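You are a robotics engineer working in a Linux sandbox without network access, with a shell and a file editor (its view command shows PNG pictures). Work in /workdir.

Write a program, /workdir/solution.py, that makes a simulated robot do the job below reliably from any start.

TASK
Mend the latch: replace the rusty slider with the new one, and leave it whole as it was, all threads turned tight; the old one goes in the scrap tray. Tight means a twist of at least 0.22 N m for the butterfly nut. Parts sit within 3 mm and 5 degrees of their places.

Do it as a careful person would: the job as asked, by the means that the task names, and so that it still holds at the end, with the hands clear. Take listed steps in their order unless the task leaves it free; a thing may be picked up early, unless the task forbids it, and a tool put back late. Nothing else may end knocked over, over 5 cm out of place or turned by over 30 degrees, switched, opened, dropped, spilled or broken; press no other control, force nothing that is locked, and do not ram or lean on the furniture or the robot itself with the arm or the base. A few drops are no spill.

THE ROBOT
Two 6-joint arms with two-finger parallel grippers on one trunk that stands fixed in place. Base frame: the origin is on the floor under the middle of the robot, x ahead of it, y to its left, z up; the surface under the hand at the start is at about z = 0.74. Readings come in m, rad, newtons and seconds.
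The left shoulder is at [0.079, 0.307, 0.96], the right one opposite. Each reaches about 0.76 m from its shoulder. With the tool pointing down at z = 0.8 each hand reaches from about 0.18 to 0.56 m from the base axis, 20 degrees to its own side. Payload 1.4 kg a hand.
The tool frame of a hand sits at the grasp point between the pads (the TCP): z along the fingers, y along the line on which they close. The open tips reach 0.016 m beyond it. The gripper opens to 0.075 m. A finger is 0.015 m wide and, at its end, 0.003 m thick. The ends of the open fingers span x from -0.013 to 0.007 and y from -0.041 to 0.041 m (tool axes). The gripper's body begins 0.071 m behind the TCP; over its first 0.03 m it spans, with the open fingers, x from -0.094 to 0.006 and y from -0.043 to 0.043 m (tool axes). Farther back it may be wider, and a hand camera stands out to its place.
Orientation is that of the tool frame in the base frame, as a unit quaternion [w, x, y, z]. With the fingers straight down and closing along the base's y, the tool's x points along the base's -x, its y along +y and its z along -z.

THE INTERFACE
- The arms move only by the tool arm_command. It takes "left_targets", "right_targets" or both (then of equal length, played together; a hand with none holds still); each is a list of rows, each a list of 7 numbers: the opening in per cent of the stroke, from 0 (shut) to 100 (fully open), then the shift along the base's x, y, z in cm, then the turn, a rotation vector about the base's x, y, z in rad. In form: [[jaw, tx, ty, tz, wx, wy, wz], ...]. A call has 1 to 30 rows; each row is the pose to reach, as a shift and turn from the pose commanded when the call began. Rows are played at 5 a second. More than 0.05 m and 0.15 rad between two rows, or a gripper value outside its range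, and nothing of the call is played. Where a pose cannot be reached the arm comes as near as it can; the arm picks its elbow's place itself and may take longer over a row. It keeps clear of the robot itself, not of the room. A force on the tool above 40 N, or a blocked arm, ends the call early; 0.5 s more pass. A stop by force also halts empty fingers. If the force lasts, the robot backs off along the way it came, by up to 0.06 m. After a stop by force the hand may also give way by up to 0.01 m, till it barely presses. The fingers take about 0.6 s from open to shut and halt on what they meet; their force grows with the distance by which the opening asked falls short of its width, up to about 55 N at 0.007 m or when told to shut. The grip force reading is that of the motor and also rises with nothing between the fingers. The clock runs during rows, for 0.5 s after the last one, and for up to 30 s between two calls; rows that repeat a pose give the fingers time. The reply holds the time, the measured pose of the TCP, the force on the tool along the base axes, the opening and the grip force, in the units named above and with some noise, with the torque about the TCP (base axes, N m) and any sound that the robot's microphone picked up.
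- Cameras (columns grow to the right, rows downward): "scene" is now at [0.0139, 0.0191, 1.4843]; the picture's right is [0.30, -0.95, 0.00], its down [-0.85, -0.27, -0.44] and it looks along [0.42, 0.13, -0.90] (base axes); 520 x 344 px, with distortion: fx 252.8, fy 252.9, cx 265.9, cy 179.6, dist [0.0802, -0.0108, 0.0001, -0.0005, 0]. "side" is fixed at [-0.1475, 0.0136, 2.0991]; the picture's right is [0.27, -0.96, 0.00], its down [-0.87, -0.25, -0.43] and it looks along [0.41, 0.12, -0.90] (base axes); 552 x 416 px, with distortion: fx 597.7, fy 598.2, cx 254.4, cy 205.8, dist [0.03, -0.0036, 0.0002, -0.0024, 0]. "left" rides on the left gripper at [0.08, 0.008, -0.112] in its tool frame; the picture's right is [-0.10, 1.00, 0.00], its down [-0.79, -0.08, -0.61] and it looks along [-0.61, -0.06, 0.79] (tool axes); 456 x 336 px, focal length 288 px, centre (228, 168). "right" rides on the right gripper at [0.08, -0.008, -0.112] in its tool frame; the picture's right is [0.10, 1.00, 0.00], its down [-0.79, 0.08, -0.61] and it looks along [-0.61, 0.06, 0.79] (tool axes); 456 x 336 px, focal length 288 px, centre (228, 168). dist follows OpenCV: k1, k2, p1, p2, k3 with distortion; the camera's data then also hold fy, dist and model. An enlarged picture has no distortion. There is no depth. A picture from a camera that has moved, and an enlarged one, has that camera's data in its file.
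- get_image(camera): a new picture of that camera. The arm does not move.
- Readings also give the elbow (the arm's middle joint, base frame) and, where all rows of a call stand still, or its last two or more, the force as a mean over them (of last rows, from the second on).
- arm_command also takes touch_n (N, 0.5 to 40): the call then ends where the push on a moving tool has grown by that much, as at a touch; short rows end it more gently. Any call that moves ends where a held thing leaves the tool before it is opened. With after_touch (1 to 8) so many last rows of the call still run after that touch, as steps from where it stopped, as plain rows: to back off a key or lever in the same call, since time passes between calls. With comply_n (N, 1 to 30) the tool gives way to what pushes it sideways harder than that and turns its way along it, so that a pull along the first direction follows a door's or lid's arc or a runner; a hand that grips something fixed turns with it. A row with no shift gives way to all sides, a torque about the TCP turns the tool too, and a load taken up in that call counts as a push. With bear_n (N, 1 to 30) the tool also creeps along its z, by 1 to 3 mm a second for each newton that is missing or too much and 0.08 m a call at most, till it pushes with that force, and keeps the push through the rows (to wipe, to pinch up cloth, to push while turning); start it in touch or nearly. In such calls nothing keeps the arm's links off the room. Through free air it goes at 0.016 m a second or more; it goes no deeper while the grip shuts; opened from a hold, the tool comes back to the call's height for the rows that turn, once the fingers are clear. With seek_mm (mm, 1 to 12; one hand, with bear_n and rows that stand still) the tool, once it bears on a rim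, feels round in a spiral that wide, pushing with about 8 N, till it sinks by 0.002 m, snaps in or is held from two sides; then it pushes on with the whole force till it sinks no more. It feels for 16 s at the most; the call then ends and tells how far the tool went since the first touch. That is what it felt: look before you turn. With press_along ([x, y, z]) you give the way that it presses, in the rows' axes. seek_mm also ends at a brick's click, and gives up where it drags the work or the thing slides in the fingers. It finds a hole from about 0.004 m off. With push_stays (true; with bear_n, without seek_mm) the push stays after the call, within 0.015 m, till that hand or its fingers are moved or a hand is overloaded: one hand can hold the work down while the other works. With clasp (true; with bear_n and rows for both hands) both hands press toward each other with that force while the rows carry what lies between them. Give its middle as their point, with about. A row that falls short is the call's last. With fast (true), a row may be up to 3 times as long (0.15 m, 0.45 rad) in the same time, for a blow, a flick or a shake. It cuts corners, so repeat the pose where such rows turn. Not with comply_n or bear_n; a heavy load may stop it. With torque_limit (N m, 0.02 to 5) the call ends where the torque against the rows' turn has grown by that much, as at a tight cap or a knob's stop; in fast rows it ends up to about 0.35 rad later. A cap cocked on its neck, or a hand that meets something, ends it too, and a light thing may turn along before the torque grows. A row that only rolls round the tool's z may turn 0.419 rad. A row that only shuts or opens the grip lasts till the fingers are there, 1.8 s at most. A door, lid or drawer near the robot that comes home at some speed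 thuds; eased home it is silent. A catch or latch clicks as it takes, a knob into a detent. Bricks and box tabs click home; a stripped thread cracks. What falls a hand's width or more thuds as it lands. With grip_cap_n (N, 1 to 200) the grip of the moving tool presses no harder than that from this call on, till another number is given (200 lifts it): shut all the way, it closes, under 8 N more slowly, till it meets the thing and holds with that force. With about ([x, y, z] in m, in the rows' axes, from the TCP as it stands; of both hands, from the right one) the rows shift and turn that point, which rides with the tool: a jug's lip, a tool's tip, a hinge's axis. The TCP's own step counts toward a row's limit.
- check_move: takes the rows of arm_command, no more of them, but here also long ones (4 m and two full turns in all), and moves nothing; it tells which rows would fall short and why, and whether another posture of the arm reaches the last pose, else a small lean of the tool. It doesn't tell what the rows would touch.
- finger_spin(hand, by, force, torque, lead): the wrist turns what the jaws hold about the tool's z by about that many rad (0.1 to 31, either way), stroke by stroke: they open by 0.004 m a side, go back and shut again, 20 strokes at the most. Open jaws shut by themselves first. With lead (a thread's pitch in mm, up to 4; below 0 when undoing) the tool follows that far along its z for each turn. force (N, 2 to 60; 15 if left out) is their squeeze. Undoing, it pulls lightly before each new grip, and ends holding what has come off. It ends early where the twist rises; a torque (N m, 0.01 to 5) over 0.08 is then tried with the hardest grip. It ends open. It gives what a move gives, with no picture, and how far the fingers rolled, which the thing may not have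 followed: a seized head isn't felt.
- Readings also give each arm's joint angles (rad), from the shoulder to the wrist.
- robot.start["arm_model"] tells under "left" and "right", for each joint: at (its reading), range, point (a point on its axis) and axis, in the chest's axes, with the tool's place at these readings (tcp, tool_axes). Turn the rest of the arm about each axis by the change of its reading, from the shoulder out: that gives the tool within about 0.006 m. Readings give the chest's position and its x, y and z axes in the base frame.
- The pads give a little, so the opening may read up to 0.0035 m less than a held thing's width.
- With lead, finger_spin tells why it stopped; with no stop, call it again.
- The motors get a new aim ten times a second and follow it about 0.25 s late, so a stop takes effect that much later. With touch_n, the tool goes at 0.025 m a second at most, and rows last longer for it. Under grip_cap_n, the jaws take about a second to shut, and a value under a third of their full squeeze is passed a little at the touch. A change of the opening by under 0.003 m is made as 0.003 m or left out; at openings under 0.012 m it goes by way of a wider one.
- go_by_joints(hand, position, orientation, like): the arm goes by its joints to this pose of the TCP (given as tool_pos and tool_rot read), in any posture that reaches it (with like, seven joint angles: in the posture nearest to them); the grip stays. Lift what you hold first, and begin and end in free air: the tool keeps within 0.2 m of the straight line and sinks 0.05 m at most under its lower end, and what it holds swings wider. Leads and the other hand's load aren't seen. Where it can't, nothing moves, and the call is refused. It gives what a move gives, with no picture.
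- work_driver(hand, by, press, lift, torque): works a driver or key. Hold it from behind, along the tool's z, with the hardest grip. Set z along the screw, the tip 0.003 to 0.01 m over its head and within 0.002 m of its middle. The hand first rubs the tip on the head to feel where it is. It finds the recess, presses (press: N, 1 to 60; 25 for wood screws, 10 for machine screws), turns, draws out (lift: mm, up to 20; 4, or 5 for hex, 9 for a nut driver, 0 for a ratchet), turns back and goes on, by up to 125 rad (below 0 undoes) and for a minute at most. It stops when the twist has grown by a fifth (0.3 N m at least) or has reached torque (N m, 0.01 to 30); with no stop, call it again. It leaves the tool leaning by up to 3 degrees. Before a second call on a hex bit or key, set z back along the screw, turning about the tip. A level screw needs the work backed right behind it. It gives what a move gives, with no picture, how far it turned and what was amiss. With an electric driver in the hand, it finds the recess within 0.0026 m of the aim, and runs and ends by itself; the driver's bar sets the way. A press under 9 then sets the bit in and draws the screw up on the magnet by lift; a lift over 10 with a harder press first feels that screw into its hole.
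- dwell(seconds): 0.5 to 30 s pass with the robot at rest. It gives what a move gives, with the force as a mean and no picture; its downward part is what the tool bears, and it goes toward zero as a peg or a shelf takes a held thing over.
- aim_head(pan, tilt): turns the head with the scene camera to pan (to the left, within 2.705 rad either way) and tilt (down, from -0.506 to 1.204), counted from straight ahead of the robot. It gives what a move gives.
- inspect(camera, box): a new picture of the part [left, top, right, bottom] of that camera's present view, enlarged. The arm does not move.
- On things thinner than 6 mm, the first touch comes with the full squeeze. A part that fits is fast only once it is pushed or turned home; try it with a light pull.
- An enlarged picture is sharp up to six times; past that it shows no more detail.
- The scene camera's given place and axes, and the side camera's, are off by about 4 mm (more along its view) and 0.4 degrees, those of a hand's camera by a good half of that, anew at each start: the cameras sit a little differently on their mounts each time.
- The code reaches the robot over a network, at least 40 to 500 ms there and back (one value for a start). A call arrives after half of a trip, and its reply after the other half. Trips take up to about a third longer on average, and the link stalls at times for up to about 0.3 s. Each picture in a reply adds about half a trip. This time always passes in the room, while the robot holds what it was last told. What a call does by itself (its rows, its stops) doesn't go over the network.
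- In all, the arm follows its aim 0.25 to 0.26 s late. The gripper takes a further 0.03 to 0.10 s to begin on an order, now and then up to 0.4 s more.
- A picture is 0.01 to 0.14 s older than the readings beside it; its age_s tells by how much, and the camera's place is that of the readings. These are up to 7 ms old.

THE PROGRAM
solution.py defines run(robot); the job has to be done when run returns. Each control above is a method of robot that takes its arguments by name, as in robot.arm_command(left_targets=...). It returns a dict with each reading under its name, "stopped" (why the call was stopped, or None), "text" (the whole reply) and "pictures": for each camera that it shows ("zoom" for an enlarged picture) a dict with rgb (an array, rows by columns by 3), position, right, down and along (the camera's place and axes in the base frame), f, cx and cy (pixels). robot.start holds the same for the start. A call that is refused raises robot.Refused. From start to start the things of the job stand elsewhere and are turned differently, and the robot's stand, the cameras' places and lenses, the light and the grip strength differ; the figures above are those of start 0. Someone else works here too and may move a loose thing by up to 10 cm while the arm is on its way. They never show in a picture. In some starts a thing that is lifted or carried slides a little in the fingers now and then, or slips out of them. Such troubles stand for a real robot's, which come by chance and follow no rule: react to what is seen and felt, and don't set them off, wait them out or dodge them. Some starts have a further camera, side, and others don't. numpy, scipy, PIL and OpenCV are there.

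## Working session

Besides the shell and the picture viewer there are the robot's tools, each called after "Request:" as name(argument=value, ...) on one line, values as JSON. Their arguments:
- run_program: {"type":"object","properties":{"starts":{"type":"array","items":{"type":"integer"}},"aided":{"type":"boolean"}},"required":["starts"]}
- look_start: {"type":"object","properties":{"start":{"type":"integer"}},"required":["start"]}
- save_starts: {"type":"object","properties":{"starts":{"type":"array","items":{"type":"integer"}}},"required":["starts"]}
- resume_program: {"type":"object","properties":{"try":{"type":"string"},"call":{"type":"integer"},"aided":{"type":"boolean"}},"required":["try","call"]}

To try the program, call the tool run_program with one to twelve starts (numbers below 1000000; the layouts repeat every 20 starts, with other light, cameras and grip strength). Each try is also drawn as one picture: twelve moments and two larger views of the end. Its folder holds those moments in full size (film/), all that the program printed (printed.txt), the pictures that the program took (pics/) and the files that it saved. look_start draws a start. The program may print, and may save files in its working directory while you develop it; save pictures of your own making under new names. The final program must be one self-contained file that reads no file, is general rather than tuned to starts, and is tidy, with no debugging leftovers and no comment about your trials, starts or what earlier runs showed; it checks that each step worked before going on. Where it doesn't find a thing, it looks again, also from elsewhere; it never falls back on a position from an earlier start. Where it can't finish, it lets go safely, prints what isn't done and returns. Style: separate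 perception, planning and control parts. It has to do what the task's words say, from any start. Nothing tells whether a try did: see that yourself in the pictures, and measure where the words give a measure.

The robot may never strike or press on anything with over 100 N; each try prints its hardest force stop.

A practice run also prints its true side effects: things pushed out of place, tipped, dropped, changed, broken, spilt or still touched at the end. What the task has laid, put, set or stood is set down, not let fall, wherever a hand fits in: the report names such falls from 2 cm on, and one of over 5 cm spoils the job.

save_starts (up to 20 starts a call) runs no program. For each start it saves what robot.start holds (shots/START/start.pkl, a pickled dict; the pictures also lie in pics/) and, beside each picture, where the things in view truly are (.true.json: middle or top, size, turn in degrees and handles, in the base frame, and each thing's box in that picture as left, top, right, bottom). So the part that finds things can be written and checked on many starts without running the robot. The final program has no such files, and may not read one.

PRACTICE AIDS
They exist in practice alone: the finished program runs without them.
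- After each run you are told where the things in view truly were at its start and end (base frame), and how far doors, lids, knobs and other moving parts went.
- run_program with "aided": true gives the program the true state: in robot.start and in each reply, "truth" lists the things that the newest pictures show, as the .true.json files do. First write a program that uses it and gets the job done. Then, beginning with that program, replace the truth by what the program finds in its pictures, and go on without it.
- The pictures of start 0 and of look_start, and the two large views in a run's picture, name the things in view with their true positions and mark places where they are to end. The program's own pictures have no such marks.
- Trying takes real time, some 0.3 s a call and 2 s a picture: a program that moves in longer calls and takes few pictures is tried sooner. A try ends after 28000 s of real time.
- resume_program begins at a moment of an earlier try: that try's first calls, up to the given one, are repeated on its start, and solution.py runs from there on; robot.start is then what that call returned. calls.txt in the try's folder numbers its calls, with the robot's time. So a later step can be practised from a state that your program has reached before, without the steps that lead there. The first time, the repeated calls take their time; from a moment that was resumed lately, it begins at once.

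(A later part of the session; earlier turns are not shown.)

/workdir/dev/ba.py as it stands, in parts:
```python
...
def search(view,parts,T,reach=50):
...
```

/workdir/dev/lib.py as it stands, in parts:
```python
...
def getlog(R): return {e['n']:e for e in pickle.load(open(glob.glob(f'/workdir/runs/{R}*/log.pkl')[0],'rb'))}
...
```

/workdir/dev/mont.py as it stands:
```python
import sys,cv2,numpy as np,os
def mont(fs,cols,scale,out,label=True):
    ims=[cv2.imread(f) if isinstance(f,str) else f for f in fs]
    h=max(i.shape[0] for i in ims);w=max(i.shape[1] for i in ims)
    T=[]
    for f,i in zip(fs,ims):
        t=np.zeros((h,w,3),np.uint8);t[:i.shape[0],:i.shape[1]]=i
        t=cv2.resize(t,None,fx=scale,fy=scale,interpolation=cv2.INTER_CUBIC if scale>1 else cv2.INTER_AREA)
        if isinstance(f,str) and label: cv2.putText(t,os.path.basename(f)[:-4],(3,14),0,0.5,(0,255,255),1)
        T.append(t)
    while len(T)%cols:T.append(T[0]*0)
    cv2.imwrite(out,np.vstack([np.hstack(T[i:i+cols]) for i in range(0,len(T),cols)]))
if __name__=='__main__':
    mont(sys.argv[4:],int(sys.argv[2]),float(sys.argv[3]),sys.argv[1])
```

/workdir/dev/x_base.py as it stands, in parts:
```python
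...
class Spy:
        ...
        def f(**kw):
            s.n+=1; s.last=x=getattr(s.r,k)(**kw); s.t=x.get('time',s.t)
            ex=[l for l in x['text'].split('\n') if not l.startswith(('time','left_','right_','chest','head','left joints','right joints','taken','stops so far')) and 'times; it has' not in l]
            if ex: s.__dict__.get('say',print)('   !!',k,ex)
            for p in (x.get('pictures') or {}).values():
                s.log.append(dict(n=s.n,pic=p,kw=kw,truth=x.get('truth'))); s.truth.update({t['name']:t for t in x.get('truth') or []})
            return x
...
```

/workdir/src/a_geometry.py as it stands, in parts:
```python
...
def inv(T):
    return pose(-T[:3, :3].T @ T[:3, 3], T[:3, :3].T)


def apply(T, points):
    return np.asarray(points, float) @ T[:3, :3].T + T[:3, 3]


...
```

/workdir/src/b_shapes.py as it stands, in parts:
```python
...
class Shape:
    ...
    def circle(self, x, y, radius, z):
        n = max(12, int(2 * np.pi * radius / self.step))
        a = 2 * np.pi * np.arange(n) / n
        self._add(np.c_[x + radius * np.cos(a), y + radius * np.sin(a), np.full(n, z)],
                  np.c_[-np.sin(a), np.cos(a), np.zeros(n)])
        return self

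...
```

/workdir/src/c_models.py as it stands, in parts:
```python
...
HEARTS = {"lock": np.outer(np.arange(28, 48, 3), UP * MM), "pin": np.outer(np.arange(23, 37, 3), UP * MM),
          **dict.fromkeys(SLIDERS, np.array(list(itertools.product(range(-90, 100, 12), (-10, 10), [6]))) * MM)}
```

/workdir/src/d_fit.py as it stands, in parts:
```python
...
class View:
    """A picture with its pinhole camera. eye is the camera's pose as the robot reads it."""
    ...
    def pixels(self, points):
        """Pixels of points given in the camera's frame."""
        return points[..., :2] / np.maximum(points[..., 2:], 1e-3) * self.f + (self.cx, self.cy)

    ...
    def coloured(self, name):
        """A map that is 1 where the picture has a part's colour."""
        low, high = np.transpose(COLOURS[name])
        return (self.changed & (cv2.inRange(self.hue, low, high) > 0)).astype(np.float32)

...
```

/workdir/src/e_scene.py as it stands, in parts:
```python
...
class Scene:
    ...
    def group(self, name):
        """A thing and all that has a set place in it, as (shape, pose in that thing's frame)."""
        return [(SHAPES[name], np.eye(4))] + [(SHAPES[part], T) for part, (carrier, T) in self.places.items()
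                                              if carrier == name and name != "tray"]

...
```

Request:
run_program(starts=[150,151,152,153,155,156,157,158], aided=true)

```text
start 150: the program ran to its end; ended at 1653 s after 707 calls; force stops 0; side effects: none; picture: runs/032_start150/film.png
truly, at the start (base frame, m): latch plate middle [0.286, 0.288, 0.759], turned -106.0 degrees; slider middle [0.288, 0.045, 0.757], turned -22.0 degrees; latch cover middle [0.275, 0.249, 0.775], turned -106.0 degrees; stop pin middle [0.293, 0.315, 0.765], turned -106.0 degrees; butterfly nut middle [0.225, 0.263, 0.78], turned -106.0 degrees; butterfly nut middle [0.325, 0.235, 0.78], turned -106.0 degrees; cylinder lock middle [0.275, 0.249, 0.776], turned -106.0 degrees; rusty slider middle [0.28, 0.268, 0.775], turned -106.0 degrees; scrap top [0.295, -0.141, 0.744], turned -77.0 degrees; scrap tray middle [0.295, -0.141, 0.752], turned -77.0 degrees; latch leaflet middle [0.541, 0.47, 0.873], turned -90.0 degrees; lock holder middle [0.34, 0.58, 0.76], turned -90.0 degrees; radio leaflet middle [0.559, 0.01, 0.873], turned 90.0 degrees
truly, at the end (base frame, m): latch plate middle [0.286, 0.288, 0.759], turned -106.0 degrees; slider middle [0.28, 0.269, 0.775], turned -106.0 degrees; latch cover middle [0.275, 0.249, 0.775], turned -106.0 degrees; stop pin middle [0.293, 0.315, 0.766], turned -104.0 degrees; butterfly nut middle [0.225, 0.263, 0.78], turned -139.0 degrees; butterfly nut middle [0.325, 0.235, 0.78], turned -132.0 degrees; cylinder lock middle [0.275, 0.249, 0.776], turned -107.0 degrees; rusty slider middle [0.292, -0.147, 0.761], turned -159.0 degrees; scrap top [0.295, -0.142, 0.744], turned -77.0 degrees; lock holder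 middle [0.339, 0.58, 0.76], turned -91.0 degrees
SLIP lock 1 up 47 call 33
Trouble in standing the lock in the holder: the lock has slipped from the fingers.
Trouble in fitting the new slider: the left arm stopped in row 7 (left hand): the held thing left the tool; the commanded pose is now the measured one.
SLIP pin 2 up 55 call 238
Trouble in fitting the pin: the pin has slipped from the fingers.
Trouble in the last look: a part is not in its place.
Trouble in the last look: a part is not in its place.
Trouble in the last look: a part is not in its place.
Trouble in the last look: a part is not in its place.
Trouble in the last look: a part is not in its place.
Trouble in the last look: a part is not in its place.
Not done: fitting the pin, the last look.
real 2276s

start 151: the program ran to its end; ended at 905 s after 344 calls; force stops 0; side effects: none; picture: runs/032_start151/film.png
truly, at the start (base frame, m): latch plate middle [0.359, 0.343, 0.759], turned -92.0 degrees; slider middle [0.366, 0.068, 0.757], turned -174.0 degrees; latch cover middle [0.358, 0.303, 0.775], turned -92.0 degrees; stop pin middle [0.36, 0.371, 0.765], turned -92.0 degrees; butterfly nut middle [0.306, 0.305, 0.78], turned -92.0 degrees; butterfly nut middle [0.41, 0.301, 0.78], turned -92.0 degrees; cylinder lock middle [0.358, 0.303, 0.776], turned -92.0 degrees; rusty slider middle [0.359, 0.323, 0.775], turned -92.0 degrees; scrap top [0.377, -0.056, 0.744], turned -88.0 degrees; scrap tray middle [0.377, -0.056, 0.752], turned -88.0 degrees; lock holder middle [0.44, 0.63, 0.76], turned -90.0 degrees; latch leaflet middle [0.622, 0.579, 0.873], turned -92.0 degrees; radio leaflet middle [0.659, 0.06, 0.873], turned 90.0 degrees
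truly, at the end (base frame, m): latch plate middle [0.359, 0.343, 0.759], turned -92.0 degrees; slider middle [0.358, 0.322, 0.775], turned -92.0 degrees; latch cover middle [0.358, 0.303, 0.775], turned -92.0 degrees; stop pin middle [0.36, 0.371, 0.765], turned 34.0 degrees; butterfly nut middle [0.306, 0.305, 0.78], turned -121.0 degrees; butterfly nut middle [0.41, 0.301, 0.78], turned -118.0 degrees; cylinder lock middle [0.358, 0.303, 0.776], turned -43.0 degrees; rusty slider middle [0.37, -0.056, 0.761], turned -177.0 degrees; scrap top [0.377, -0.056, 0.744], turned -88.0 degrees; lock holder middle [0.44, 0.629, 0.76], turned -91.0 degrees
SLIP pin 2 up 30 call 164
Trouble in fitting the pin: the pin has slipped from the fingers.
SLIP lock 2 up 54 call 273
Trouble in fitting the lock: the lock has slipped from the fingers.
The latch is mended.
real 1202s

start 152: the program ran to its end; ended at 1049 s after 394 calls; force stops 0; side effects: none; picture: runs/032_start152/film.png
truly, at the start (base frame, m): latch plate middle [0.352, 0.313, 0.759], turned -85.0 degrees; slider middle [0.399, 0.07, 0.757], turned 154.0 degrees; latch cover middle [0.355, 0.274, 0.775], turned -85.0 degrees; stop pin middle [0.35, 0.341, 0.765], turned -85.0 degrees; butterfly nut middle [0.303, 0.269, 0.78], turned -85.0 degrees; butterfly nut middle [0.407, 0.278, 0.78], turned -85.0 degrees; cylinder lock middle [0.355, 0.274, 0.776], turned -85.0 degrees; rusty slider middle [0.354, 0.293, 0.775], turned -85.0 degrees; scrap top [0.374, -0.112, 0.744], turned -109.0 degrees; scrap tray middle [0.374, -0.112, 0.752], turned -109.0 degrees; radio leaflet middle [0.659, 0.01, 0.873], turned 90.0 degrees; lock holder middle [0.44, 0.58, 0.76], turned -90.0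 degrees
truly, at the end (base frame, m): latch plate middle [0.352, 0.313, 0.759], turned -85.0 degrees; slider middle [0.353, 0.294, 0.775], turned -85.0 degrees; latch cover middle [0.355, 0.273, 0.775], turned -85.0 degrees; stop pin middle [0.35, 0.341, 0.765], turned 146.0 degrees; butterfly nut middle [0.303, 0.269, 0.78], turned -112.0 degrees; butterfly nut middle [0.407, 0.278, 0.78], turned -109.0 degrees; cylinder lock middle [0.355, 0.273, 0.776], turned 89.0 degrees; rusty slider middle [0.384, -0.115, 0.761], turned -20.0 degrees; scrap top [0.374, -0.112, 0.744], turned -109.0 degrees; lock holder middle [0.441, 0.577, 0.76], turned -91.0 degrees
SLIP pin 1 up 69 call 61
Trouble in standing the pin in the holder: the pin has slipped from the fingers.
SLIP lock 2 up 86 call 289
Trouble in fitting the lock: the lock has slipped from the fingers.
The latch is mended.
real 1254s

start 153: the program ran to its end; ended at 971 s after 376 calls; force stops 0; side effects: none; picture: runs/032_start153/film.png
truly, at the start (base frame, m): latch plate middle [0.354, 0.337, 0.759], turned -95.0 degrees; slider middle [0.361, 0.096, 0.757], turned 18.0 degrees; latch cover middle [0.351, 0.297, 0.775], turned -95.0 degrees; stop pin middle [0.356, 0.365, 0.765], turned -95.0 degrees; butterfly nut middle [0.299, 0.302, 0.78], turned -95.0 degrees; butterfly nut middle [0.402, 0.293, 0.78], turned -95.0 degrees; cylinder lock middle [0.351, 0.297, 0.776], turned -95.0 degrees; rusty slider middle [0.352, 0.317, 0.775], turned -95.0 degrees; scrap top [0.409, -0.117, 0.744], turned -72.0 degrees; scrap tray middle [0.409, -0.117, 0.752], turned -72.0 degrees; lock holder middle [0.44, 0.58, 0.76], turned -90.0 degrees; latch leaflet middle [0.623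, 0.521, 0.873], turned -94.0 degrees; radio leaflet middle [0.659, 0.01, 0.873], turned 90.0 degrees
truly, at the end (base frame, m): latch plate middle [0.354, 0.337, 0.759], turned -95.0 degrees; slider middle [0.352, 0.317, 0.775], turned -95.0 degrees; latch cover middle [0.351, 0.297, 0.775], turned -95.0 degrees; stop pin middle [0.356, 0.365, 0.765], turned 174.0 degrees; butterfly nut middle [0.299, 0.302, 0.78], turned -125.0 degrees; butterfly nut middle [0.402, 0.293, 0.78], turned -121.0 degrees; cylinder lock middle [0.351, 0.297, 0.776], turned -148.0 degrees; rusty slider middle [0.404, -0.114, 0.761], turned -163.0 degrees; scrap top [0.409, -0.117, 0.744], turned -72.0 degrees; lock holder middle [0.448, 0.596, 0.76], turned -88.0 degrees
SLIP lock 1 up 77 call 48
Trouble in standing the lock in the holder: the lock has slipped from the fingers.
SLIP pin 1 up 69 call 127
Trouble in standing the pin in the holder: the pin has slipped from the fingers.
The latch is mended.
real 1130s

start 155: the program ran to its end; ended at 970 s after 391 calls; force stops 0; side effects: none; picture: runs/032_start155/film.png
truly, at the start (base frame, m): latch plate middle [0.387, 0.169, 0.759], turned -104.0 degrees; slider middle [0.436, -0.044, 0.757], turned -173.0 degrees; latch cover middle [0.378, 0.13, 0.775], turned -104.0 degrees; stop pin middle [0.394, 0.196, 0.765], turned -104.0 degrees; butterfly nut middle [0.327, 0.142, 0.78], turned -104.0 degrees; butterfly nut middle [0.429, 0.118, 0.78], turned -104.0 degrees; cylinder lock middle [0.378, 0.13, 0.776], turned -104.0 degrees; rusty slider middle [0.383, 0.15, 0.775], turned -104.0 degrees; scrap top [0.408, -0.199, 0.744], turned -97.0 degrees; scrap tray middle [0.408, -0.199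, 0.752], turned -97.0 degrees; radio leaflet middle [0.659, -0.04, 0.873], turned 90.0 degrees
truly, at the end (base frame, m): latch plate middle [0.387, 0.169, 0.759], turned -104.0 degrees; slider middle [0.382, 0.15, 0.775], turned -104.0 degrees; latch cover middle [0.378, 0.13, 0.775], turned -104.0 degrees; stop pin middle [0.394, 0.196, 0.765], turned -104.0 degrees; butterfly nut middle [0.327, 0.142, 0.78], turned -133.0 degrees; butterfly nut middle [0.429, 0.118, 0.78], turned -130.0 degrees; cylinder lock middle [0.378, 0.13, 0.776], turned 99.0 degrees; rusty slider middle [0.414, -0.202, 0.761], turned -8.0 degrees; scrap top [0.408, -0.199, 0.744], turned -97.0 degrees; lock holder middle [0.435, 0.528, 0.76], turned -90.0 degrees
SLIP pin 2 up 55 call 185
Trouble in fitting the pin: the pin has slipped from the fingers.
SLIP lock 2 up 86 call 285
Trouble in fitting the lock: the lock has slipped from the fingers.
The latch is mended.
real 1133s

start 156: the program ran to its end; ended at 1095 s after 403 calls; force stops 0; side effects: none; picture: runs/032_start156/film.png
truly, at the start (base frame, m): latch plate middle [0.337, 0.196, 0.759], turned -88.0 degrees; slider middle [0.338, -0.056, 0.757], turned 29.0 degrees; latch cover middle [0.338, 0.156, 0.775], turned -88.0 degrees; stop pin middle [0.335, 0.224, 0.765], turned -88.0 degrees; butterfly nut middle [0.286, 0.153, 0.78], turned -88.0 degrees; butterfly nut middle [0.39, 0.158, 0.78], turned -88.0 degrees; cylinder lock middle [0.338, 0.156, 0.776], turned -88.0 degrees; rusty slider middle [0.337, 0.176, 0.775], turned -88.0 degrees; scrap top [0.359, -0.222, 0.744], turned -78.0 degrees; scrap tray middle [0.359, -0.222, 0.752], turned -78.0 degrees; latch leaflet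 middle [0.574, 0.364, 0.873], turned -88.0 degrees; lock holder middle [0.39, 0.48, 0.76], turned -90.0 degrees; radio leaflet middle [0.609, -0.09, 0.873], turned 90.0 degrees
truly, at the end (base frame, m): latch plate middle [0.337, 0.196, 0.759], turned -88.0 degrees; slider middle [0.337, 0.175, 0.775], turned -88.0 degrees; latch cover middle [0.338, 0.156, 0.775], turned -88.0 degrees; stop pin middle [0.335, 0.224, 0.765], turned -48.0 degrees; butterfly nut middle [0.286, 0.153, 0.78], turned -114.0 degrees; butterfly nut middle [0.39, 0.158, 0.78], turned -112.0 degrees; cylinder lock middle [0.338, 0.156, 0.776], turned -80.0 degrees; rusty slider middle [0.365, -0.207, 0.761], turned 11.0 degrees; scrap top [0.359, -0.222, 0.744], turned -78.0 degrees; lock holder middle [0.387, 0.482, 0.76], turned -89.0 degrees
SLIP pin 2 up 54 call 192
Trouble in fitting the pin: the pin has slipped from the fingers.
SLIP lock 2 up 46 call 330
Trouble in fitting the lock: the lock has slipped from the fingers.
The latch is mended.
real 1268s

start 157: the program ran to its end; ended at 1113 s after 460 calls; force stops 0; side effects: none; picture: runs/032_start157/film.png
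truly, at the start (base frame, m): latch plate middle [0.416, 0.172, 0.759], turned -83.0 degrees; slider middle [0.384, -0.052, 0.757], turned -10.0 degrees; latch cover middle [0.42, 0.132, 0.775], turned -83.0 degrees; stop pin middle [0.412, 0.199, 0.765], turned -83.0 degrees; butterfly nut middle [0.369, 0.126, 0.78], turned -83.0 degrees; butterfly nut middle [0.472, 0.138, 0.78], turned -83.0 degrees; cylinder lock middle [0.42, 0.132, 0.776], turned -83.0 degrees; rusty slider middle [0.418, 0.152, 0.775], turned -83.0 degrees; scrap top [0.434, -0.158, 0.744], turned -94.0 degrees; scrap tray middle [0.434, -0.158, 0.752], turned -94.0 degrees; lock holder middle [0.49, 0.53, 0.76], turned -90.0 degrees; latch leaflet middle [0.681, 0.444, 0.873], turned -92.0 degrees
truly, at the end (base frame, m): latch plate middle [0.415, 0.172, 0.759], turned -83.0 degrees; slider middle [0.418, 0.152, 0.775], turned -84.0 degrees; latch cover middle [0.42, 0.132, 0.775], turned -83.0 degrees; stop pin middle [0.412, 0.2, 0.765], turned -56.0 degrees; butterfly nut middle [0.368, 0.126, 0.78], turned -110.0 degrees; butterfly nut middle [0.472, 0.138, 0.78], turned -110.0 degrees; cylinder lock middle [0.42, 0.132, 0.776], turned -94.0 degrees; rusty slider middle [0.439, -0.164, 0.761], turned -4.0 degrees; scrap top [0.434, -0.158, 0.744], turned -94.0 degrees
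SLIP lock 1 up 78 call 38
Trouble in standing the lock in the holder: the lock has slipped from the fingers.
Trouble in standing the lock in the holder: the left arm stopped in row 24 (left hand): the held thing left the tool; the commanded pose is now the measured one.
Trouble in standing the lock in the holder: the fingers do not get round the lock.
SLIP pin 1 up 70 call 175
Trouble in standing the pin in the holder: the pin has slipped from the fingers.
The latch is mended.
real 1383s

start 158: the program ran to its end; ended at 1077 s after 422 calls; force stops 0; side effects: none; picture: runs/032_start158/film.png
truly, at the start (base frame, m): latch plate middle [0.434, 0.222, 0.759], turned -95.0 degrees; slider middle [0.432, -0.02, 0.757], turned 27.0 degrees; latch cover middle [0.431, 0.182, 0.775], turned -95.0 degrees; stop pin middle [0.437, 0.25, 0.765], turned -95.0 degrees; butterfly nut middle [0.379, 0.187, 0.78], turned -95.0 degrees; butterfly nut middle [0.483, 0.178, 0.78], turned -95.0 degrees; cylinder lock middle [0.431, 0.182, 0.776], turned -95.0 degrees; rusty slider middle [0.433, 0.202, 0.775], turned -95.0 degrees; scrap top [0.432, -0.231, 0.744], turned -99.0 degrees; scrap tray middle [0.432, -0.231, 0.752], turned -99.0 degrees; lock holder middle [0.49, 0.48, 0.76], turned -90.0 degrees; latch leaflet middle [0.671, 0.364, 0.873], turned -87.0 degrees
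truly, at the end (base frame, m): latch plate middle [0.434, 0.222, 0.759], turned -95.0 degrees; slider middle [0.433, 0.202, 0.775], turned -95.0 degrees; latch cover middle [0.431, 0.182, 0.775], turned -95.0 degrees; stop pin middle [0.437, 0.25, 0.765], turned -69.0 degrees; butterfly nut middle [0.379, 0.187, 0.78], turned -122.0 degrees; butterfly nut middle [0.483, 0.178, 0.78], turned -122.0 degrees; cylinder lock middle [0.431, 0.182, 0.776], turned -9.0 degrees; rusty slider middle [0.439, -0.233, 0.761], turned -9.0 degrees; scrap top [0.432, -0.231, 0.744], turned -99.0 degrees; lock holder middle [0.489, 0.491, 0.76], turned -91.0 degrees
SLIP pin 1 up 70 call 72
Trouble in standing the pin in the holder: the pin has slipped from the fingers.
SLIP lock 2 up 85 call 318
Trouble in fitting the lock: the lock has slipped from the fingers.
The latch is mended.
real 1223s
```

```bash
cd /workdir; grep -n "measure pin\|seated pin\|fallen pin\|last look\|TROUBLE\|heard" runs/032_start150/trace.txt | cut -d: -f2- | cut -c1-130 | sed -n 1,44p
```

```text
24 17s   fit measure pin q0.74 w0.68 n61 [-0.1 -0.1 0.3][0.0 -0.0 0.0]
24 17s  seated pin plate True col0.40
32 74s    !! arm_command ['heard: pop']
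34 82s TROUBLE the lock has slipped from the fingers
57 96s   fit measure pin q0.73 w0.66 n61 [-0.1 -0.1 0.4][0.0 -0.0 0.0]
57 96s  seated pin plate True col0.40
93 234s    !! arm_command ['heard: pop']
108 269s   fit measure pin q0.58 w0.54 n40 [0.0 -0.0 0.4][0.0 0.0 -0.0]
140 375s TROUBLE the left arm stopped in row 7 (left hand): the held thing left the tool; the commanded pose is now the measured o
163 389s   fit measure pin q0.74 w0.65 n41 [0.1 -0.0 0.3][0.0 0.0 0.0]
163 389s  seated pin holder True col1.00
239 652s TROUBLE the pin has slipped from the fingers
261 665s   fit measure pin q0.01 w0.00 n41 [-0.0 -0.0 -0.0][0.0 -0.0 -0.0]
261 665s  seated pin plate False col0.00
262 665s   fit measure pin q0.80 w0.71 n60 [0.1 -0.0 1.4][0.0 0.0 0.0]
262 665s  seated pin holder True col1.00
283 755s    !! arm_command ['heard: snap']
288 761s   fit measure pin q0.74 w0.68 n40 [-0.0 0.1 -0.3][-0.0 -0.0 -0.0]
353 932s    !! arm_command ['heard: snap']
377 948s   fit measure pin q0.72 w0.63 n41 [-0.0 -0.0 0.2][0.0 -0.0 0.0]
377 948s  seated pin plate False col0.20
378 948s   fit measure pin q0.72 w0.63 n41 [-0.0 -0.1 0.3][0.0 -0.0 -0.0]
378 948s  seated pin plate False col0.20
379 948s   fit measure pin q0.02 w0.01 n41 [0.0 -0.0 -0.1][0.0 0.0 -0.0]
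379 948s  seated pin holder False col0.00
380 948s   fit measure pin q0.58 w0.47 n60 [0.4 -0.3 -9.4][0.1 0.1 -0.0]
380 948s  seated pin plate True col0.40
380 948s TROUBLE a part is not in its place
396 948s   fit measure pin q0.69 w0.65 n60 [0.0 -0.0 -1.1][0.0 0.0 -0.0]
396 948s  seated pin plate True col0.40
405 1031s    !! arm_command ['heard: pop']
417 1068s    !! arm_command ['heard: snap']
422 1074s   fit measure pin q0.72 w0.65 n38 [-0.0 0.1 0.1][-0.0 -0.0 -0.0]
441 1083s   fit measure pin q0.72 w0.63 n41 [0.1 0.1 -0.0][-0.0 0.0 0.0]
441 1083s  seated pin plate False col0.20
442 1083s   fit measure pin q0.72 w0.63 n41 [0.1 0.1 -0.0][-0.0 0.0 0.0]
442 1083s  seated pin plate False col0.20
443 1083s   fit measure pin q0.02 w0.01 n41 [0.0 -0.0 0.0][0.0 0.0 -0.0]
443 1083s  seated pin holder False col0.00
444 1083s   fit measure pin q0.54 w0.42 n60 [0.5 -0.2 -9.5][0.0 0.1 -0.0]
444 1083s  seated pin plate True col0.40
444 1083s TROUBLE a part is not in its place
460 1083s   fit measure pin q0.68 w0.62 n60 [0.1 0.0 -1.2][-0.0 0.0 0.0]
460 1083s  seated pin plate False col0.20
```

```bash
cd /workdir/dev; cat > t.py <<'EOF'
from lib import *
L=getlog('032_start150'); ims=[]
for n in (377,262):
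    e=L[n]; v=View(e['pic']); f=e['fits'][-1]; T=inv(f['eye'])@f['pose']
    px=np.rint(v.pixels(apply(T,HEARTS['pin']))).astype(int)
    print([(tuple(int(x) for x in v.rgb[b,a]),tuple(round(float(x),2) for x in v.hue[b,a])) for a,b in px])
    im=v.rgb[...,::-1].copy()
    for p in px: cv2.circle(im,tuple(int(x) for x in p),1,(0,255,0),-1)
    ims+=[im,cv2.cvtColor((v.coloured('pin')*255).astype('u1'),cv2.COLOR_GRAY2BGR)]
cv2.imwrite('/workdir/v/a.png',np.hstack([i[70:280,150:380] for i in ims]))
EOF
python3 t.py; cd ..; cat runs/02[789]_*/trace.txt runs/03[12]*/trace.txt | grep -B1 "seated" | grep -v "^--" | paste - - | awk '{q=0; for(i=1;i<=NF;i++) if ($i ~ /^q0/) q=substr($i,2); if (q>0.5) print $(NF-3),$(NF-2),$NF}' | sed 's/^slider/sl/' | sort | uniq -c | awk '{printf "%s:%s-%s-%s  ", $1,$2,$3,$4}'
```

```text
[((46, 27, 34), (0.49, -0.11)), ((96, 47, 47), (0.66, -0.03)), ((143, 90, 90), (0.49, -0.01)), ((142, 92, 93), (0.43, -0.01)), ((144, 92, 94), (0.44, -0.02))]
[((88, 34, 22), (0.86, 0.26)), ((96, 40, 29), (0.86, 0.22)), ((89, 29, 21), (0.94, 0.17)), ((171, 90, 88), (0.63, 0.02)), ((185, 98, 95), (0.6, 0.02))]
2:-0.0--0.0][-0.0--0.0]  2:-0.0--0.0][-0.0--0.1]  2:-0.0--0.0][-0.0-0.0]  2:-0.0--0.1][-0.0--0.0]  1:-0.0--0.1][-0.0-0.1]  4:-0.0--0.1][0.0--0.0]  4:-0.0--0.1][0.0-0.0]  2:-0.0--0.1][0.1--0.0]  1:-0.0--0.1][0.4--0.0]  1:-0.0--0.2][-0.1--0.0]  1:-0.0--0.2][0.0--0.0]  1:-0.0--0.2][0.0-0.0]  1:-0.0--0.3][-0.1-0.2]  1:-0.0--0.3][-0.2--0.0]  1:-0.0--0.4][-0.1--0.0]  1:-0.0--1.0][0.0-0.0]  1:-0.0-0.0][0.0--0.0]  1:-0.0-0.1][-0.0-0.0]  1:-0.0-0.2][-0.0-0.0]  2:-0.0-0.2][0.0--0.0]  2:-0.0-0.2][0.4--0.0]  2:-0.0-0.3][0.0--0.0]  2:-0.0-0.3][0.0-0.0]  1:-0.0-0.4][0.0-0.0]  1:-0.0-0.6][-0.0-0.0]  1:-0.0-0.6][0.0--0.0]  1:-0.0-0.8][-0.1-0.0]  1:-0.0-1.4][0.0-0.0]  2:-0.1--0.0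][-0.0--0.0]  1:-0.1--0.0][0.0-0.1]  3:-0.1--0.1][0.0--0.0]  1:-0.1--0.1][0.0-0.0]  1:-0.1--0.2][-0.0-0.4]  1:-0.1--0.2][0.0-0.0]  1:-0.1--0.3][0.0--0.0]  1:-0.1--0.4][0.0-0.0]  1:-0.1--9.6][0.0--0.0]  1:-0.1-0.0][-0.1--0.1]  2:-0.1-0.0][0.0--0.0]  3:-0.1-0.1][-0.0--0.3]  1:-0.1-0.1][0.0-0.0]  1:-0.1-0.1][0.1--0.0]  1:-0.1-0.2][-0.5--0.1]  2:-0.1-0.3][0.0--0.0]  2:-0.1-0.3][0.0-0.0]  1:-0.1-0.3][0.4--0.0]  1:-0.1-0.4][0.0--0.0]  3:-0.1-0.4][0.0-0.0]  2:-0.1-0.4][0.4--0.0]  1:-0.1-1.1][0.2-0.0]  3:-0.2--0.0][0.0--0.0]  5:-0.2--0.0][0.0-0.0]  3:-0.2--0.1][-0.0--0.0]  1:-0.2--0.1][0.0--0.0]  1:-0.2--0.2][0.0-0.4]  1:-0.2--0.3][0.1--0.0]  1:-0.2--0.4][0.1--0.0]  1:-0.2--9.3][0.0-0.0]  1:-0.2-0.0][0.0--0.0]  3:-0.2-0.5][0.4--0.0]  1:-0.2-0.6][0.1--0.0]  1:-0.2-1.1][0.5--0.0]  4:-0.3--0.4][0.1--0.0]  2:-0.3--0.8][0.1-0.0]  1:-0.3--1.5][-0.1--0.2]  1:-0.3--1.9][-0.1-0.0]  1:-0.3--3.4][-0.2--0.5]  1:-0.3--9.4][0.1--0.0]  5:-0.3-0.1][0.1--0.0]  1:-0.3-0.2][0.1-0.1]  1:-0.3-0.4][0.1--0.1]  1:-0.3-0.7][0.2--0.0]  1:-0.3-0.8][0.3--0.1]  1:-0.3-0.9][0.3--0.1]  1:-0.3-0.9][0.5-0.0]  1:-0.3-1.0][0.2-0.0]  1:-0.3-1.1][0.5--0.0]  3:-0.3-1.2][-0.2--0.1]  6:-0.3-1.2][0.5--0.0]  3:-0.3-1.3][-0.1--0.1]  3:-0.3-1.3][0.5--0.0]  1:-0.3-1.6][-0.2--0.1]  1:-0.3-1.6][0.1-0.0]  1:-0.3-1.7][-0.2--0.1]  1:-0.3-2.0][0.1--0.0]  1:-0.4--1.5][-0.3-0.0]  1:-0.4-0.9][0.4--0.0]  1:-0.4-1.0][0.3--0.0]  1:-0.4-1.0][0.4--0.0]  1:-0.4-1.1][0.2--0.0]  1:-0.4-1.1][0.2--0.1]  1:-0.4-1.1][0.3--0.0]  1:-0.4-1.1][0.3--0.1]  1:-0.4-1.1][0.5--0.0]  1:-0.4-1.1][0.5-0.0]  2:-0.4-1.2][0.5--0.0]  1:-0.4-1.2][0.5-0.0]  6:-0.4-1.3][0.5--0.0]  1:-0.4-1.3][0.5-0.0]  1:-0.4-1.6][-0.2--0.1]  3:-0.4-1.7][-0.1--0.0]  1:-0.4-1.8][-0.1--0.1]  1:-0.5--1.8][-0.1-0.1]  1:-0.5--2.0][-0.1-0.0]  1:-0.5-1.3][0.3--0.0]  1:-0.5-1.3][0.3--0.1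]  1:-0.5-1.3][0.5--0.0]  1:-0.5-1.3][0.5-0.0]  11:-0.5-1.4][0.5--0.0]  1:-0.6--1.3][0.0-0.0]  1:-0.6-1.5][0.5--0.0]  1:-0.6-2.0][-0.1--0.0]  1:-0.6-2.2][-0.1--0.0]  1:-0.7-0.6][0.2--0.0]  1:-0.7-0.6][0.2-0.0]  2:-0.7-2.6][-0.1--0.0]  2:-0.8-2.8][-0.1--0.0]  1:-0.8-4.0][-0.1--0.0]  1:-0.8-4.3][0.0-0.0]  1:-0.9-2.9][0.1--0.0]  1:-0.9-3.0][0.1--0.0]  1:-0.9-3.0][0.2--0.0]  1:-1.0-1.5][0.1--0.0]  1:-1.0-3.1][0.1--0.0]  1:-1.0-3.2][-0.2--0.1]  1:-1.0-3.4][-0.2--0.1]  1:-1.0-4.0][0.3-0.1]  1:-1.1-3.2][0.1--0.0]  1:-1.2--1.3][0.2--0.1]  1:-1.3-1.8][0.1--0.0]  3:-1.3-1.9][0.0-0.0]  1:-1.4--4.6][0.6--0.0]  1:-1.4--4.9][0.1-0.0]  1:-1.4-4.4][0.2--0.0]  7:-1.4-4.4][0.2-0.0]  1:-1.4-4.5][0.1-0.0]  5:-1.4-4.5][0.2--0.0]  1:-1.5-4.5][0.2-0.0]  1:-1.5-4.7][0.2--0.0]  2:-1.6-2.3][-0.0-0.0]  1:-1.7-5.1][0.1--0.0]  1:-2.0--0.0][0.0-0.1]  1:-2.1--0.2][0.0--0.0]  1:-2.2--7.4][0.1--0.0]  1:-2.3--9.4][0.2-0.0]  1:-2.3-5.3][0.1--0.0]  1:-2.4--9.5][0.1-0.0]  3:-2.4--9.6][0.1-0.0]  1:-2.4-3.4][0.2-0.0]  1:-2.4-3.5][0.2-0.0]  1:-2.5-3.5][0.2-0.0]  1:-2.5-5.7][0.1--0.0]  1:-2.6-3.5][0.1--0.0]  2:-2.6-3.5][0.2--0.0]  1:-2.6-3.6][0.2-0.0]  1:-2.7-3.4][0.1-0.0]  1:-3.1-4.0][0.2-0.0]  1:-3.3--15.5][-0.1-0.0]  2:0.0--0.0][-0.0--0.0]  2:0.0--0.0][-0.0--0.1]  3:0.0--0.0][-0.0-0.0]  1:0.0--0.0][-0.5--0.1]  3:0.0--0.1][-0.0--0.0]  5:0.0--0.1][-0.0-0.0]  1:0.0--0.1][0.0--0.0]  2:0.0--0.2][0.1--0.1]  1:0.0--0.9][-0.0-0.0]  1:0.0--1.1][-0.0-0.0]  1:0.0--1.2][-0.0-0.0]  8:0.0-0.0][-0.0-0.0]  1:0.0-0.0][0.0-0.0]  8:0.0-0.1][-0.0--0.0]  1:0.0-0.1][-0.0-0.0]  1:0.0-0.1][-0.5--0.1]  4:0.0-0.2][-0.0--0.0]  8:0.0-0.2][-0.0-0.0]  1:0.0-0.2][0.3--0.0]  3:0.0-0.3][-0.0--0.0]  4:0.0-0.3][-0.0-0.0]  1:0.0-0.3][0.0--0.0]  1:0.0-0.3][0.0-0.0]  1:0.0-0.3][0.4--0.0]  7:0.0-0.4][-0.0--0.0]  11:0.0-0.4][-0.0-0.0]  1:0.0-0.5][-0.0--0.0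]  1:0.0-1.5][-0.0-0.0]  1:0.1--0.0][-0.0--0.0]  6:0.1--0.0][-0.0--0.1]  2:0.1--0.0][-0.0-0.0]  1:0.1--0.0][-0.0-0.1]  1:0.1--0.0][-0.0-0.2]  1:0.1--0.1][-0.0--0.0]  3:0.1--0.1][-0.0-0.0]  1:0.1--0.1][0.0--0.0]  1:0.1--0.2][-0.2--0.0]  1:0.1--0.2][0.0--0.0]  3:0.1--0.3][-0.0--0.0]  1:0.1--0.5][-0.0--0.0]  1:0.1--0.6][-0.0--0.0]  1:0.1--0.7][-0.0--0.1]  8:0.1-0.0][-0.0--0.0]  4:0.1-0.0][-0.0--0.1]  1:0.1-0.0][-0.0-0.0]  3:0.1-0.0][-0.0-0.1]  2:0.1-0.0][0.0-0.0]  5:0.1-0.1][-0.0--0.0]  6:0.1-0.1][-0.0-0.0]  5:0.1-0.2][-0.0--0.0]  8:0.1-0.2][-0.0-0.0]  5:0.1-0.3][-0.0--0.0]  1:0.1-0.3][-0.0-0.0]  1:0.1-0.3][0.1-0.0]  1:0.1-0.4][-0.0--0.0]  2:0.1-0.4][-0.0-0.0]  1:0.1-0.4][0.1-0.0]  1:0.1-0.5][-0.0--0.0]  1:0.1-0.5][-0.0-0.0]  1:0.1-0.5][0.0-0.0]  1:0.1-0.7][-0.0--0.0]  1:0.1-0.8][-0.1--0.0]  1:0.1-1.2][-0.0-0.0]  1:0.1-1.6][-0.0--0.0]  1:0.1-1.6][-0.0-0.0]  2:0.2--0.0][-0.0--0.0]  2:0.2--0.0][-0.0-0.0]  1:0.2--0.1][-0.2--0.0]  1:0.2--0.2][-0.0--0.0]  1:0.2--0.3][-0.2--0.0]  1:0.2--0.3][0.8--0.0]  2:0.2--0.4][-0.1--0.0]  2:0.2--0.4][-0.2--0.0]  1:0.2--0.5][-0.2--0.0]  1:0.2--0.6][-0.2--0.1]  1:0.2--0.7][-0.0--0.0]  1:0.2--0.7][-0.1--0.0]  1:0.2--0.8][-0.1--0.0]  1:0.2--1.7][-0.1--0.0]  12:0.2-0.0][-0.0--0.0]  3:0.2-0.0][-0.0--0.1]  5:0.2-0.0][-0.0--0.2]  26:0.2-0.0][-0.0-0.0]  2:0.2-0.0][-0.0-0.1]  1:0.2-0.4][-0.1--0.0]  2:0.2-0.5][0.0-0.0]  1:0.2-0.6][0.0-0.0]  3:0.2-1.1][-0.0--0.0]  1:0.3--0.3][-0.2--0.0]  1:0.3--0.4][0.1-0.0]  1:0.3--0.5][0.1-0.0]  1:0.3--0.6][-0.1-0.0]  1:0.3--0.6][0.1-0.0]  1:0.3--0.8][-0.3--0.0]  1:0.3--0.8][-0.3--0.1]  1:0.3--0.8][0.2--0.0]  2:0.3--0.9][-0.3--0.0]  1:0.3--0.9][-0.3--0.1]  1:0.3--1.0][-0.3--0.1]  3:0.3-0.0][-0.0--0.0]  1:0.3-0.0][-0.0--0.1]  1:0.3-0.0][-0.0-0.0]  1:0.3-0.2][-0.1-0.0]  1:0.3-1.3][-0.7-0.1]  1:0.4--0.5][-0.1--0.0]  1:0.4--0.7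][-0.1--0.1]  2:0.4--1.1][-0.0--0.0]  1:0.4-0.0][-0.0--0.1]  1:0.4-0.1][-0.0--0.1]  1:0.4-1.0][0.1-0.0]  1:0.4-2.3][-0.2--0.1]  1:0.5--0.0][-0.4-0.4]  1:0.5--0.7][-0.0-0.0]  2:0.5--0.7][0.6-0.1]  1:0.5--0.8][-0.2--0.1]  1:0.5--0.8][-0.3--0.1]  2:0.5--1.3][0.0--0.0]  1:0.5--1.8][0.1--0.0]  1:0.5--1.8][0.1-0.0]  1:0.5--1.9][0.2--0.0]  1:0.5--2.2][0.1--0.0]  1:0.5--2.6][-0.0--0.0]  2:0.5--2.8][-0.0--0.1]  1:0.5-0.5][-0.2--0.0]  1:0.5-1.7][0.2--0.0]  1:0.5-2.4][-0.2--0.1]  1:0.5-2.4][0.1-0.0]  2:0.6--0.8][-0.0-0.0]  1:0.6--1.0][0.2-0.0]  1:0.6--1.3][-0.0--0.0]  1:0.6--1.5][0.0--0.0]  1:0.6--1.6][-0.2--0.1]  1:0.6--2.0][0.0-0.0]  1:0.6--2.2][0.1--0.0]  1:0.6--2.7][0.0--0.0]  1:0.6--2.8][0.1--0.0]  1:0.6-1.3][0.5-0.1]  1:0.6-2.0][-0.2-0.0]  1:0.7--0.7][0.1-0.0]  1:0.7--1.5][0.0--0.0]  1:0.7--1.8][-0.2--0.1]  1:0.7--1.8][0.3-0.0]  1:0.7--2.4][0.2--0.0]  1:0.7-3.5][-0.2-0.0]  1:0.8--0.9][0.1-0.0]  1:0.8--0.9][0.1-0.1]  1:0.8--1.5][-0.0-0.1]  1:0.8--1.9][-0.2--0.1]  1:0.8--2.2][-0.1--0.0]  1:0.8--2.6][0.2-0.0]  1:0.8--2.7][0.4-0.0]  1:0.8-3.0][0.2-0.0]  1:0.9--1.6][-0.0-0.0]  1:0.9--2.2][-0.2--0.1]  1:0.9--3.2][-0.0--0.0]  2:1.0--1.7][0.2-0.0]  3:1.0--2.9][0.4-0.0]  2:1.0--4.7][-0.3--0.0]  1:1.0--9.0][0.3-0.3]  1:1.1--2.7][-0.1--0.0]  1:1.1--4.9][-0.2--0.0]  1:1.1--5.0][-0.3--0.0]  1:1.1--5.1][-0.2--0.0]  1:1.2--1.9][0.3-0.0]  1:1.2--4.3][-0.1--0.1]  1:1.2--4.3][0.2-0.1]  1:1.2-6.7][0.3--0.1]  1:1.3--1.9][-0.0-0.1]  1:1.3--4.4][-0.1--0.1]  1:1.3--4.5][-0.1--0.0]  1:1.3--4.5][-0.1--0.1]  1:1.3--5.9][-0.1-0.0]  1:1.3-6.5][0.3-0.0]  1:1.4--1.8][0.2-0.0]  1:1.4--1.9][-0.1-0.0]  1:1.4--2.1][-0.3--0.0]  1:1.4--3.7][-0.2--0.1]  2:1.4--3.9][0.2--0.0]  1:1.4--4.0][0.2--0.0]  2:1.4--4.0][0.2--0.1]  1:1.4--4.1][0.2--0.0]  1:1.4--4.3][0.3--0.0]  1:1.4--4.5][-0.1--0.0]  1:1.4--4.5][-0.1-0.0]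  1:1.4--4.7][-0.1-0.0]  1:1.4-6.6][0.3-0.0]  1:1.5--3.8][-0.2--0.1]  1:1.5--3.9][-0.2--0.0]  2:1.5--4.0][-0.2--0.0]  1:1.5--4.0][-0.2--0.1]  5:1.5--4.0][0.2--0.0]  1:1.5--4.1][0.2--0.0]  1:1.5--4.1][0.2--0.1]  1:1.5--4.2][0.2--0.0]  1:1.5--4.2][0.2--0.1]  1:1.5--4.3][0.2--0.0]  1:1.5-6.6][0.3--0.0]  3:1.6--2.3][-0.0--0.0]  2:1.6--2.5][-0.0--0.0]  1:1.6--4.3][0.2--0.1]  1:1.6--4.3][0.2-0.0]  1:1.6--4.4][0.2--0.1]  2:1.6--4.5][0.2--0.1]  1:1.6-5.3][-0.9--0.0]  1:1.6-6.7][0.3-0.0]  1:1.6-8.1][-0.0--0.0]  2:1.6-8.2][-0.0--0.0]  2:1.7--2.5][-0.0--0.0]  1:1.7--4.4][-0.2--0.0]  1:1.7--8.4][-0.2-0.1]  1:1.8--2.6][-0.0--0.1]  1:1.8--8.5][-0.2--0.0]  1:1.8--8.8][-0.1-0.0]  1:1.8--8.8][-0.5--0.0]  1:1.8--8.8][-0.6--0.1]  1:1.8--8.9][-0.1-0.0]  1:1.9--2.7][-0.0--0.1]  1:1.9--8.9][-0.6--0.1]  1:1.9-6.6][0.3-0.0]  1:11.8--16.4][-0.0-0.0]  1:12.1--16.3][-0.0-0.0]  1:12.1--16.4][-0.0-0.0]  1:12.1--16.5][-0.0--0.0]  1:2.0--9.0][-0.5--0.0]  2:2.2--5.9][-0.5--0.0]  1:2.2-6.9][0.4-0.0]  1:2.2-8.3][-0.2-0.0]  1:2.3--5.9][-0.5--0.0]  1:2.3--6.1][-0.5--0.1]  1:2.3--6.2][-0.4--0.0]  1:2.3--6.4][-0.4--0.0]  1:2.3--6.4][0.3--0.1]  3:2.3--6.7][-0.4--0.0]  2:2.3-8.2][-0.2-0.0]  1:2.4--3.8][0.1-0.0]  2:2.4--6.4][-0.4--0.0]  1:2.4--7.0][-0.5--0.1]  1:2.5--13.1][-0.2--0.0]  1:2.5--6.5][-0.4--0.1]  1:2.5--7.2][-0.5--0.1]  1:2.6--3.2][-0.0--0.0]  2:2.6--6.7][-0.4--0.0]  1:2.6--6.8][-0.4--0.1]  1:2.6-0.3][0.0--0.0]  1:2.7--13.7][-0.1-0.0]  1:2.7--3.5][-0.0--0.0]  2:2.7--6.8][-0.3--0.0]  1:2.7--6.9][0.3--0.1]  1:2.7--8.6][-0.5--0.1]  1:2.8--2.3][0.0--0.2]  1:2.8--7.0][-0.2--0.0]  1:2.8--8.0][-0.0--0.0]  2:2.8-11.3][0.1-0.0]  1:2.8-11.5][0.1-0.0]  1:2.9--4.2][0.1--0.0]  1:2.9--4.3][0.1--0.1]  2:2.9--4.9][0.3--0.0]  1:2.9--7.1][-0.2--0.0]  1:2.9--7.2][-0.2--0.0]  1:2.9--7.3][-0.2--0.0]  1:2.9--8.3][-0.0--0.0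]  1:2.9--8.8][0.0-0.0]  1:2.9-0.8][0.1-0.0]  1:2.9-6.8][0.4-0.0]  1:3.0--2.6][0.1--0.3]  1:3.0--3.9][-0.0-0.0]  1:3.0--4.0][-0.0-0.0]  1:3.0--7.4][-0.2--0.0]  1:3.0--9.2][-0.3-0.0]  1:3.1--8.9][0.0-0.0]  1:3.2--12.1][-0.3--0.1]  1:3.2--4.4][-0.1-0.0]  1:3.2--8.1][-0.3--0.1]  1:3.2--8.6][-0.2-0.0]  1:3.3--12.0][-0.2--0.0]  1:3.3--12.2][-0.2--0.1]  1:3.3--12.3][-0.2--0.1]  1:3.3--12.3][-0.3--0.1]  1:3.3--12.4][-0.3--0.0]  1:3.3--12.4][-0.3--0.1]  1:3.3--8.3][-0.3--0.0]  1:3.4--14.0][-0.1--0.0]  1:3.4--9.0][-0.1-0.1]  1:3.5--14.1][-0.1--0.0]  1:3.5--14.2][-0.1--0.0]  2:3.5--14.2][-0.1-0.0]  1:3.5--5.5][-0.0--0.1]  1:3.6--9.1][-0.5--0.1]  1:3.6--9.1][-0.6--0.1]  1:3.7--5.6][-0.0--0.0]  1:3.9--9.8][-0.5--0.1]  1:3.9-11.1][0.1--0.1]  1:4.0--5.5][-0.1--0.0]  1:4.0--9.6][-0.5--0.1]  2:4.0--9.9][-0.5--0.1]  1:4.1--10.1][-0.5--0.1]  1:4.2--5.5][-0.0--0.0]  1:4.2--5.5][0.0--0.1]  1:4.4-7.3][0.4-0.0]  1:4.5--6.8][-0.1--0.0]  1:4.5-7.4][0.4-0.0]  1:4.6--6.5][-0.1-0.0]  2:4.7--7.2][0.0--0.0]  1:4.7--7.2][0.0-0.0]  1:4.8--7.3][0.0-0.0]  1:5.1--6.3][0.1--0.3]  1:5.4--8.2][0.0--0.2]  1:5.5--7.3][-0.1--0.1]  1:6.3--8.7][-0.1-0.0]  1:6.4--8.8][-0.1-0.0]  1:6.6--8.7][-0.1-0.2]  1:6.6--9.0][-0.1--0.0]  1:6.6--9.1][-0.1-0.0]  1:6.8--8.8][-0.1-0.2]  1:6.8--9.2][-0.1--0.0]  1:7.0--11.3][0.0-0.0]  1:7.1--11.4][0.0-0.1]  1:7.4--0.2][-0.1-0.0]  1:7.4--10.2][-0.0--0.0]  1:7.4--10.3][-0.0--0.1]  1:7.5--10.3][-0.0--0.0]  1:7.5--21.0][0.0--0.0]  1:7.5--21.3][0.1--0.0]  1:7.5--21.4][0.1--0.0]  1:7.8--21.8][0.1--0.0]  1:lock-holder-col0.86  28:lock-holder-col1.00  3:lock-plate-col0.14  13:lock-plate-col0.29  2:lock-plate-col0.43  3:lock-plate-col0.71  22:lock-plate-col0.86  21:lock-plate-col1.00  1:pin-holder-col0.80  22:pin-holder-col1.00  11:pin-plate-col0.20  10:pin-plate-col0.40  15:pin-plate-col0.60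  6:pin-plate-col0.80  39:pin-plate-col1.00  1:sl-plate-col0.50  1:sl-plate-col0.53  1:sl-plate-col0.62  16:sl-plate-col0.66  11:sl-plate-col0.69  3:sl-plate-col0.84  3:sl-plate-col0.88  6:sl-plate-col0.91  6:sl-plate-col0.94  7:sl-plate-col0.97  3:sl-plate-col1.00  3:sl-tray-col0.94  1:sl-tray-col0.95  1:sl-tray-col0.97  49:sl-tray-col1.00  
```

```bash
cd /workdir; python3 - <<'EOF'
import re,glob
from collections import Counter
C={'lock':Counter(),'pin':Counter()}
for f in sorted(glob.glob('runs/02[789]_*/trace.txt')+glob.glob('runs/03[12]_*/trace.txt')):
    L=open(f).read().split('\n')
    for a,b in zip(L,L[1:]):
        m=re.search(r' seated (lock|pin) (\w+) (\w+) col(\S+)',b)
        if m:
            q,w=map(float,re.search(r'q(\S+) w(\S+)',a).groups()); c=float(m.group(4))
            C[m.group(1)][(int(min(q,1.6*w)*10),0 if c==0 else 1 if c<.35 else 2)]+=1
for n,c in C.items():
    print(n)
    for k,nm in enumerate(('col 0','col<.35','col high')): print('  %-9s'%nm,*['%4d'%c[(q,k)] for q in range(10)])
EOF
```

```text
lock
  col 0       64    2    0    0    0    0    0    0    0    0
  col<.35     12    0    0    0    0    0    0   26    0    0
  col high    31    6    0    0    0    1    0  110   40    0
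pin
  col 0       69    1    0    0    0    1    0    0    0    0
  col<.35      1    1    0    0    0    0    6   16    0    0
  col high     0    0    0    0    0   13   93   77    1    0
```

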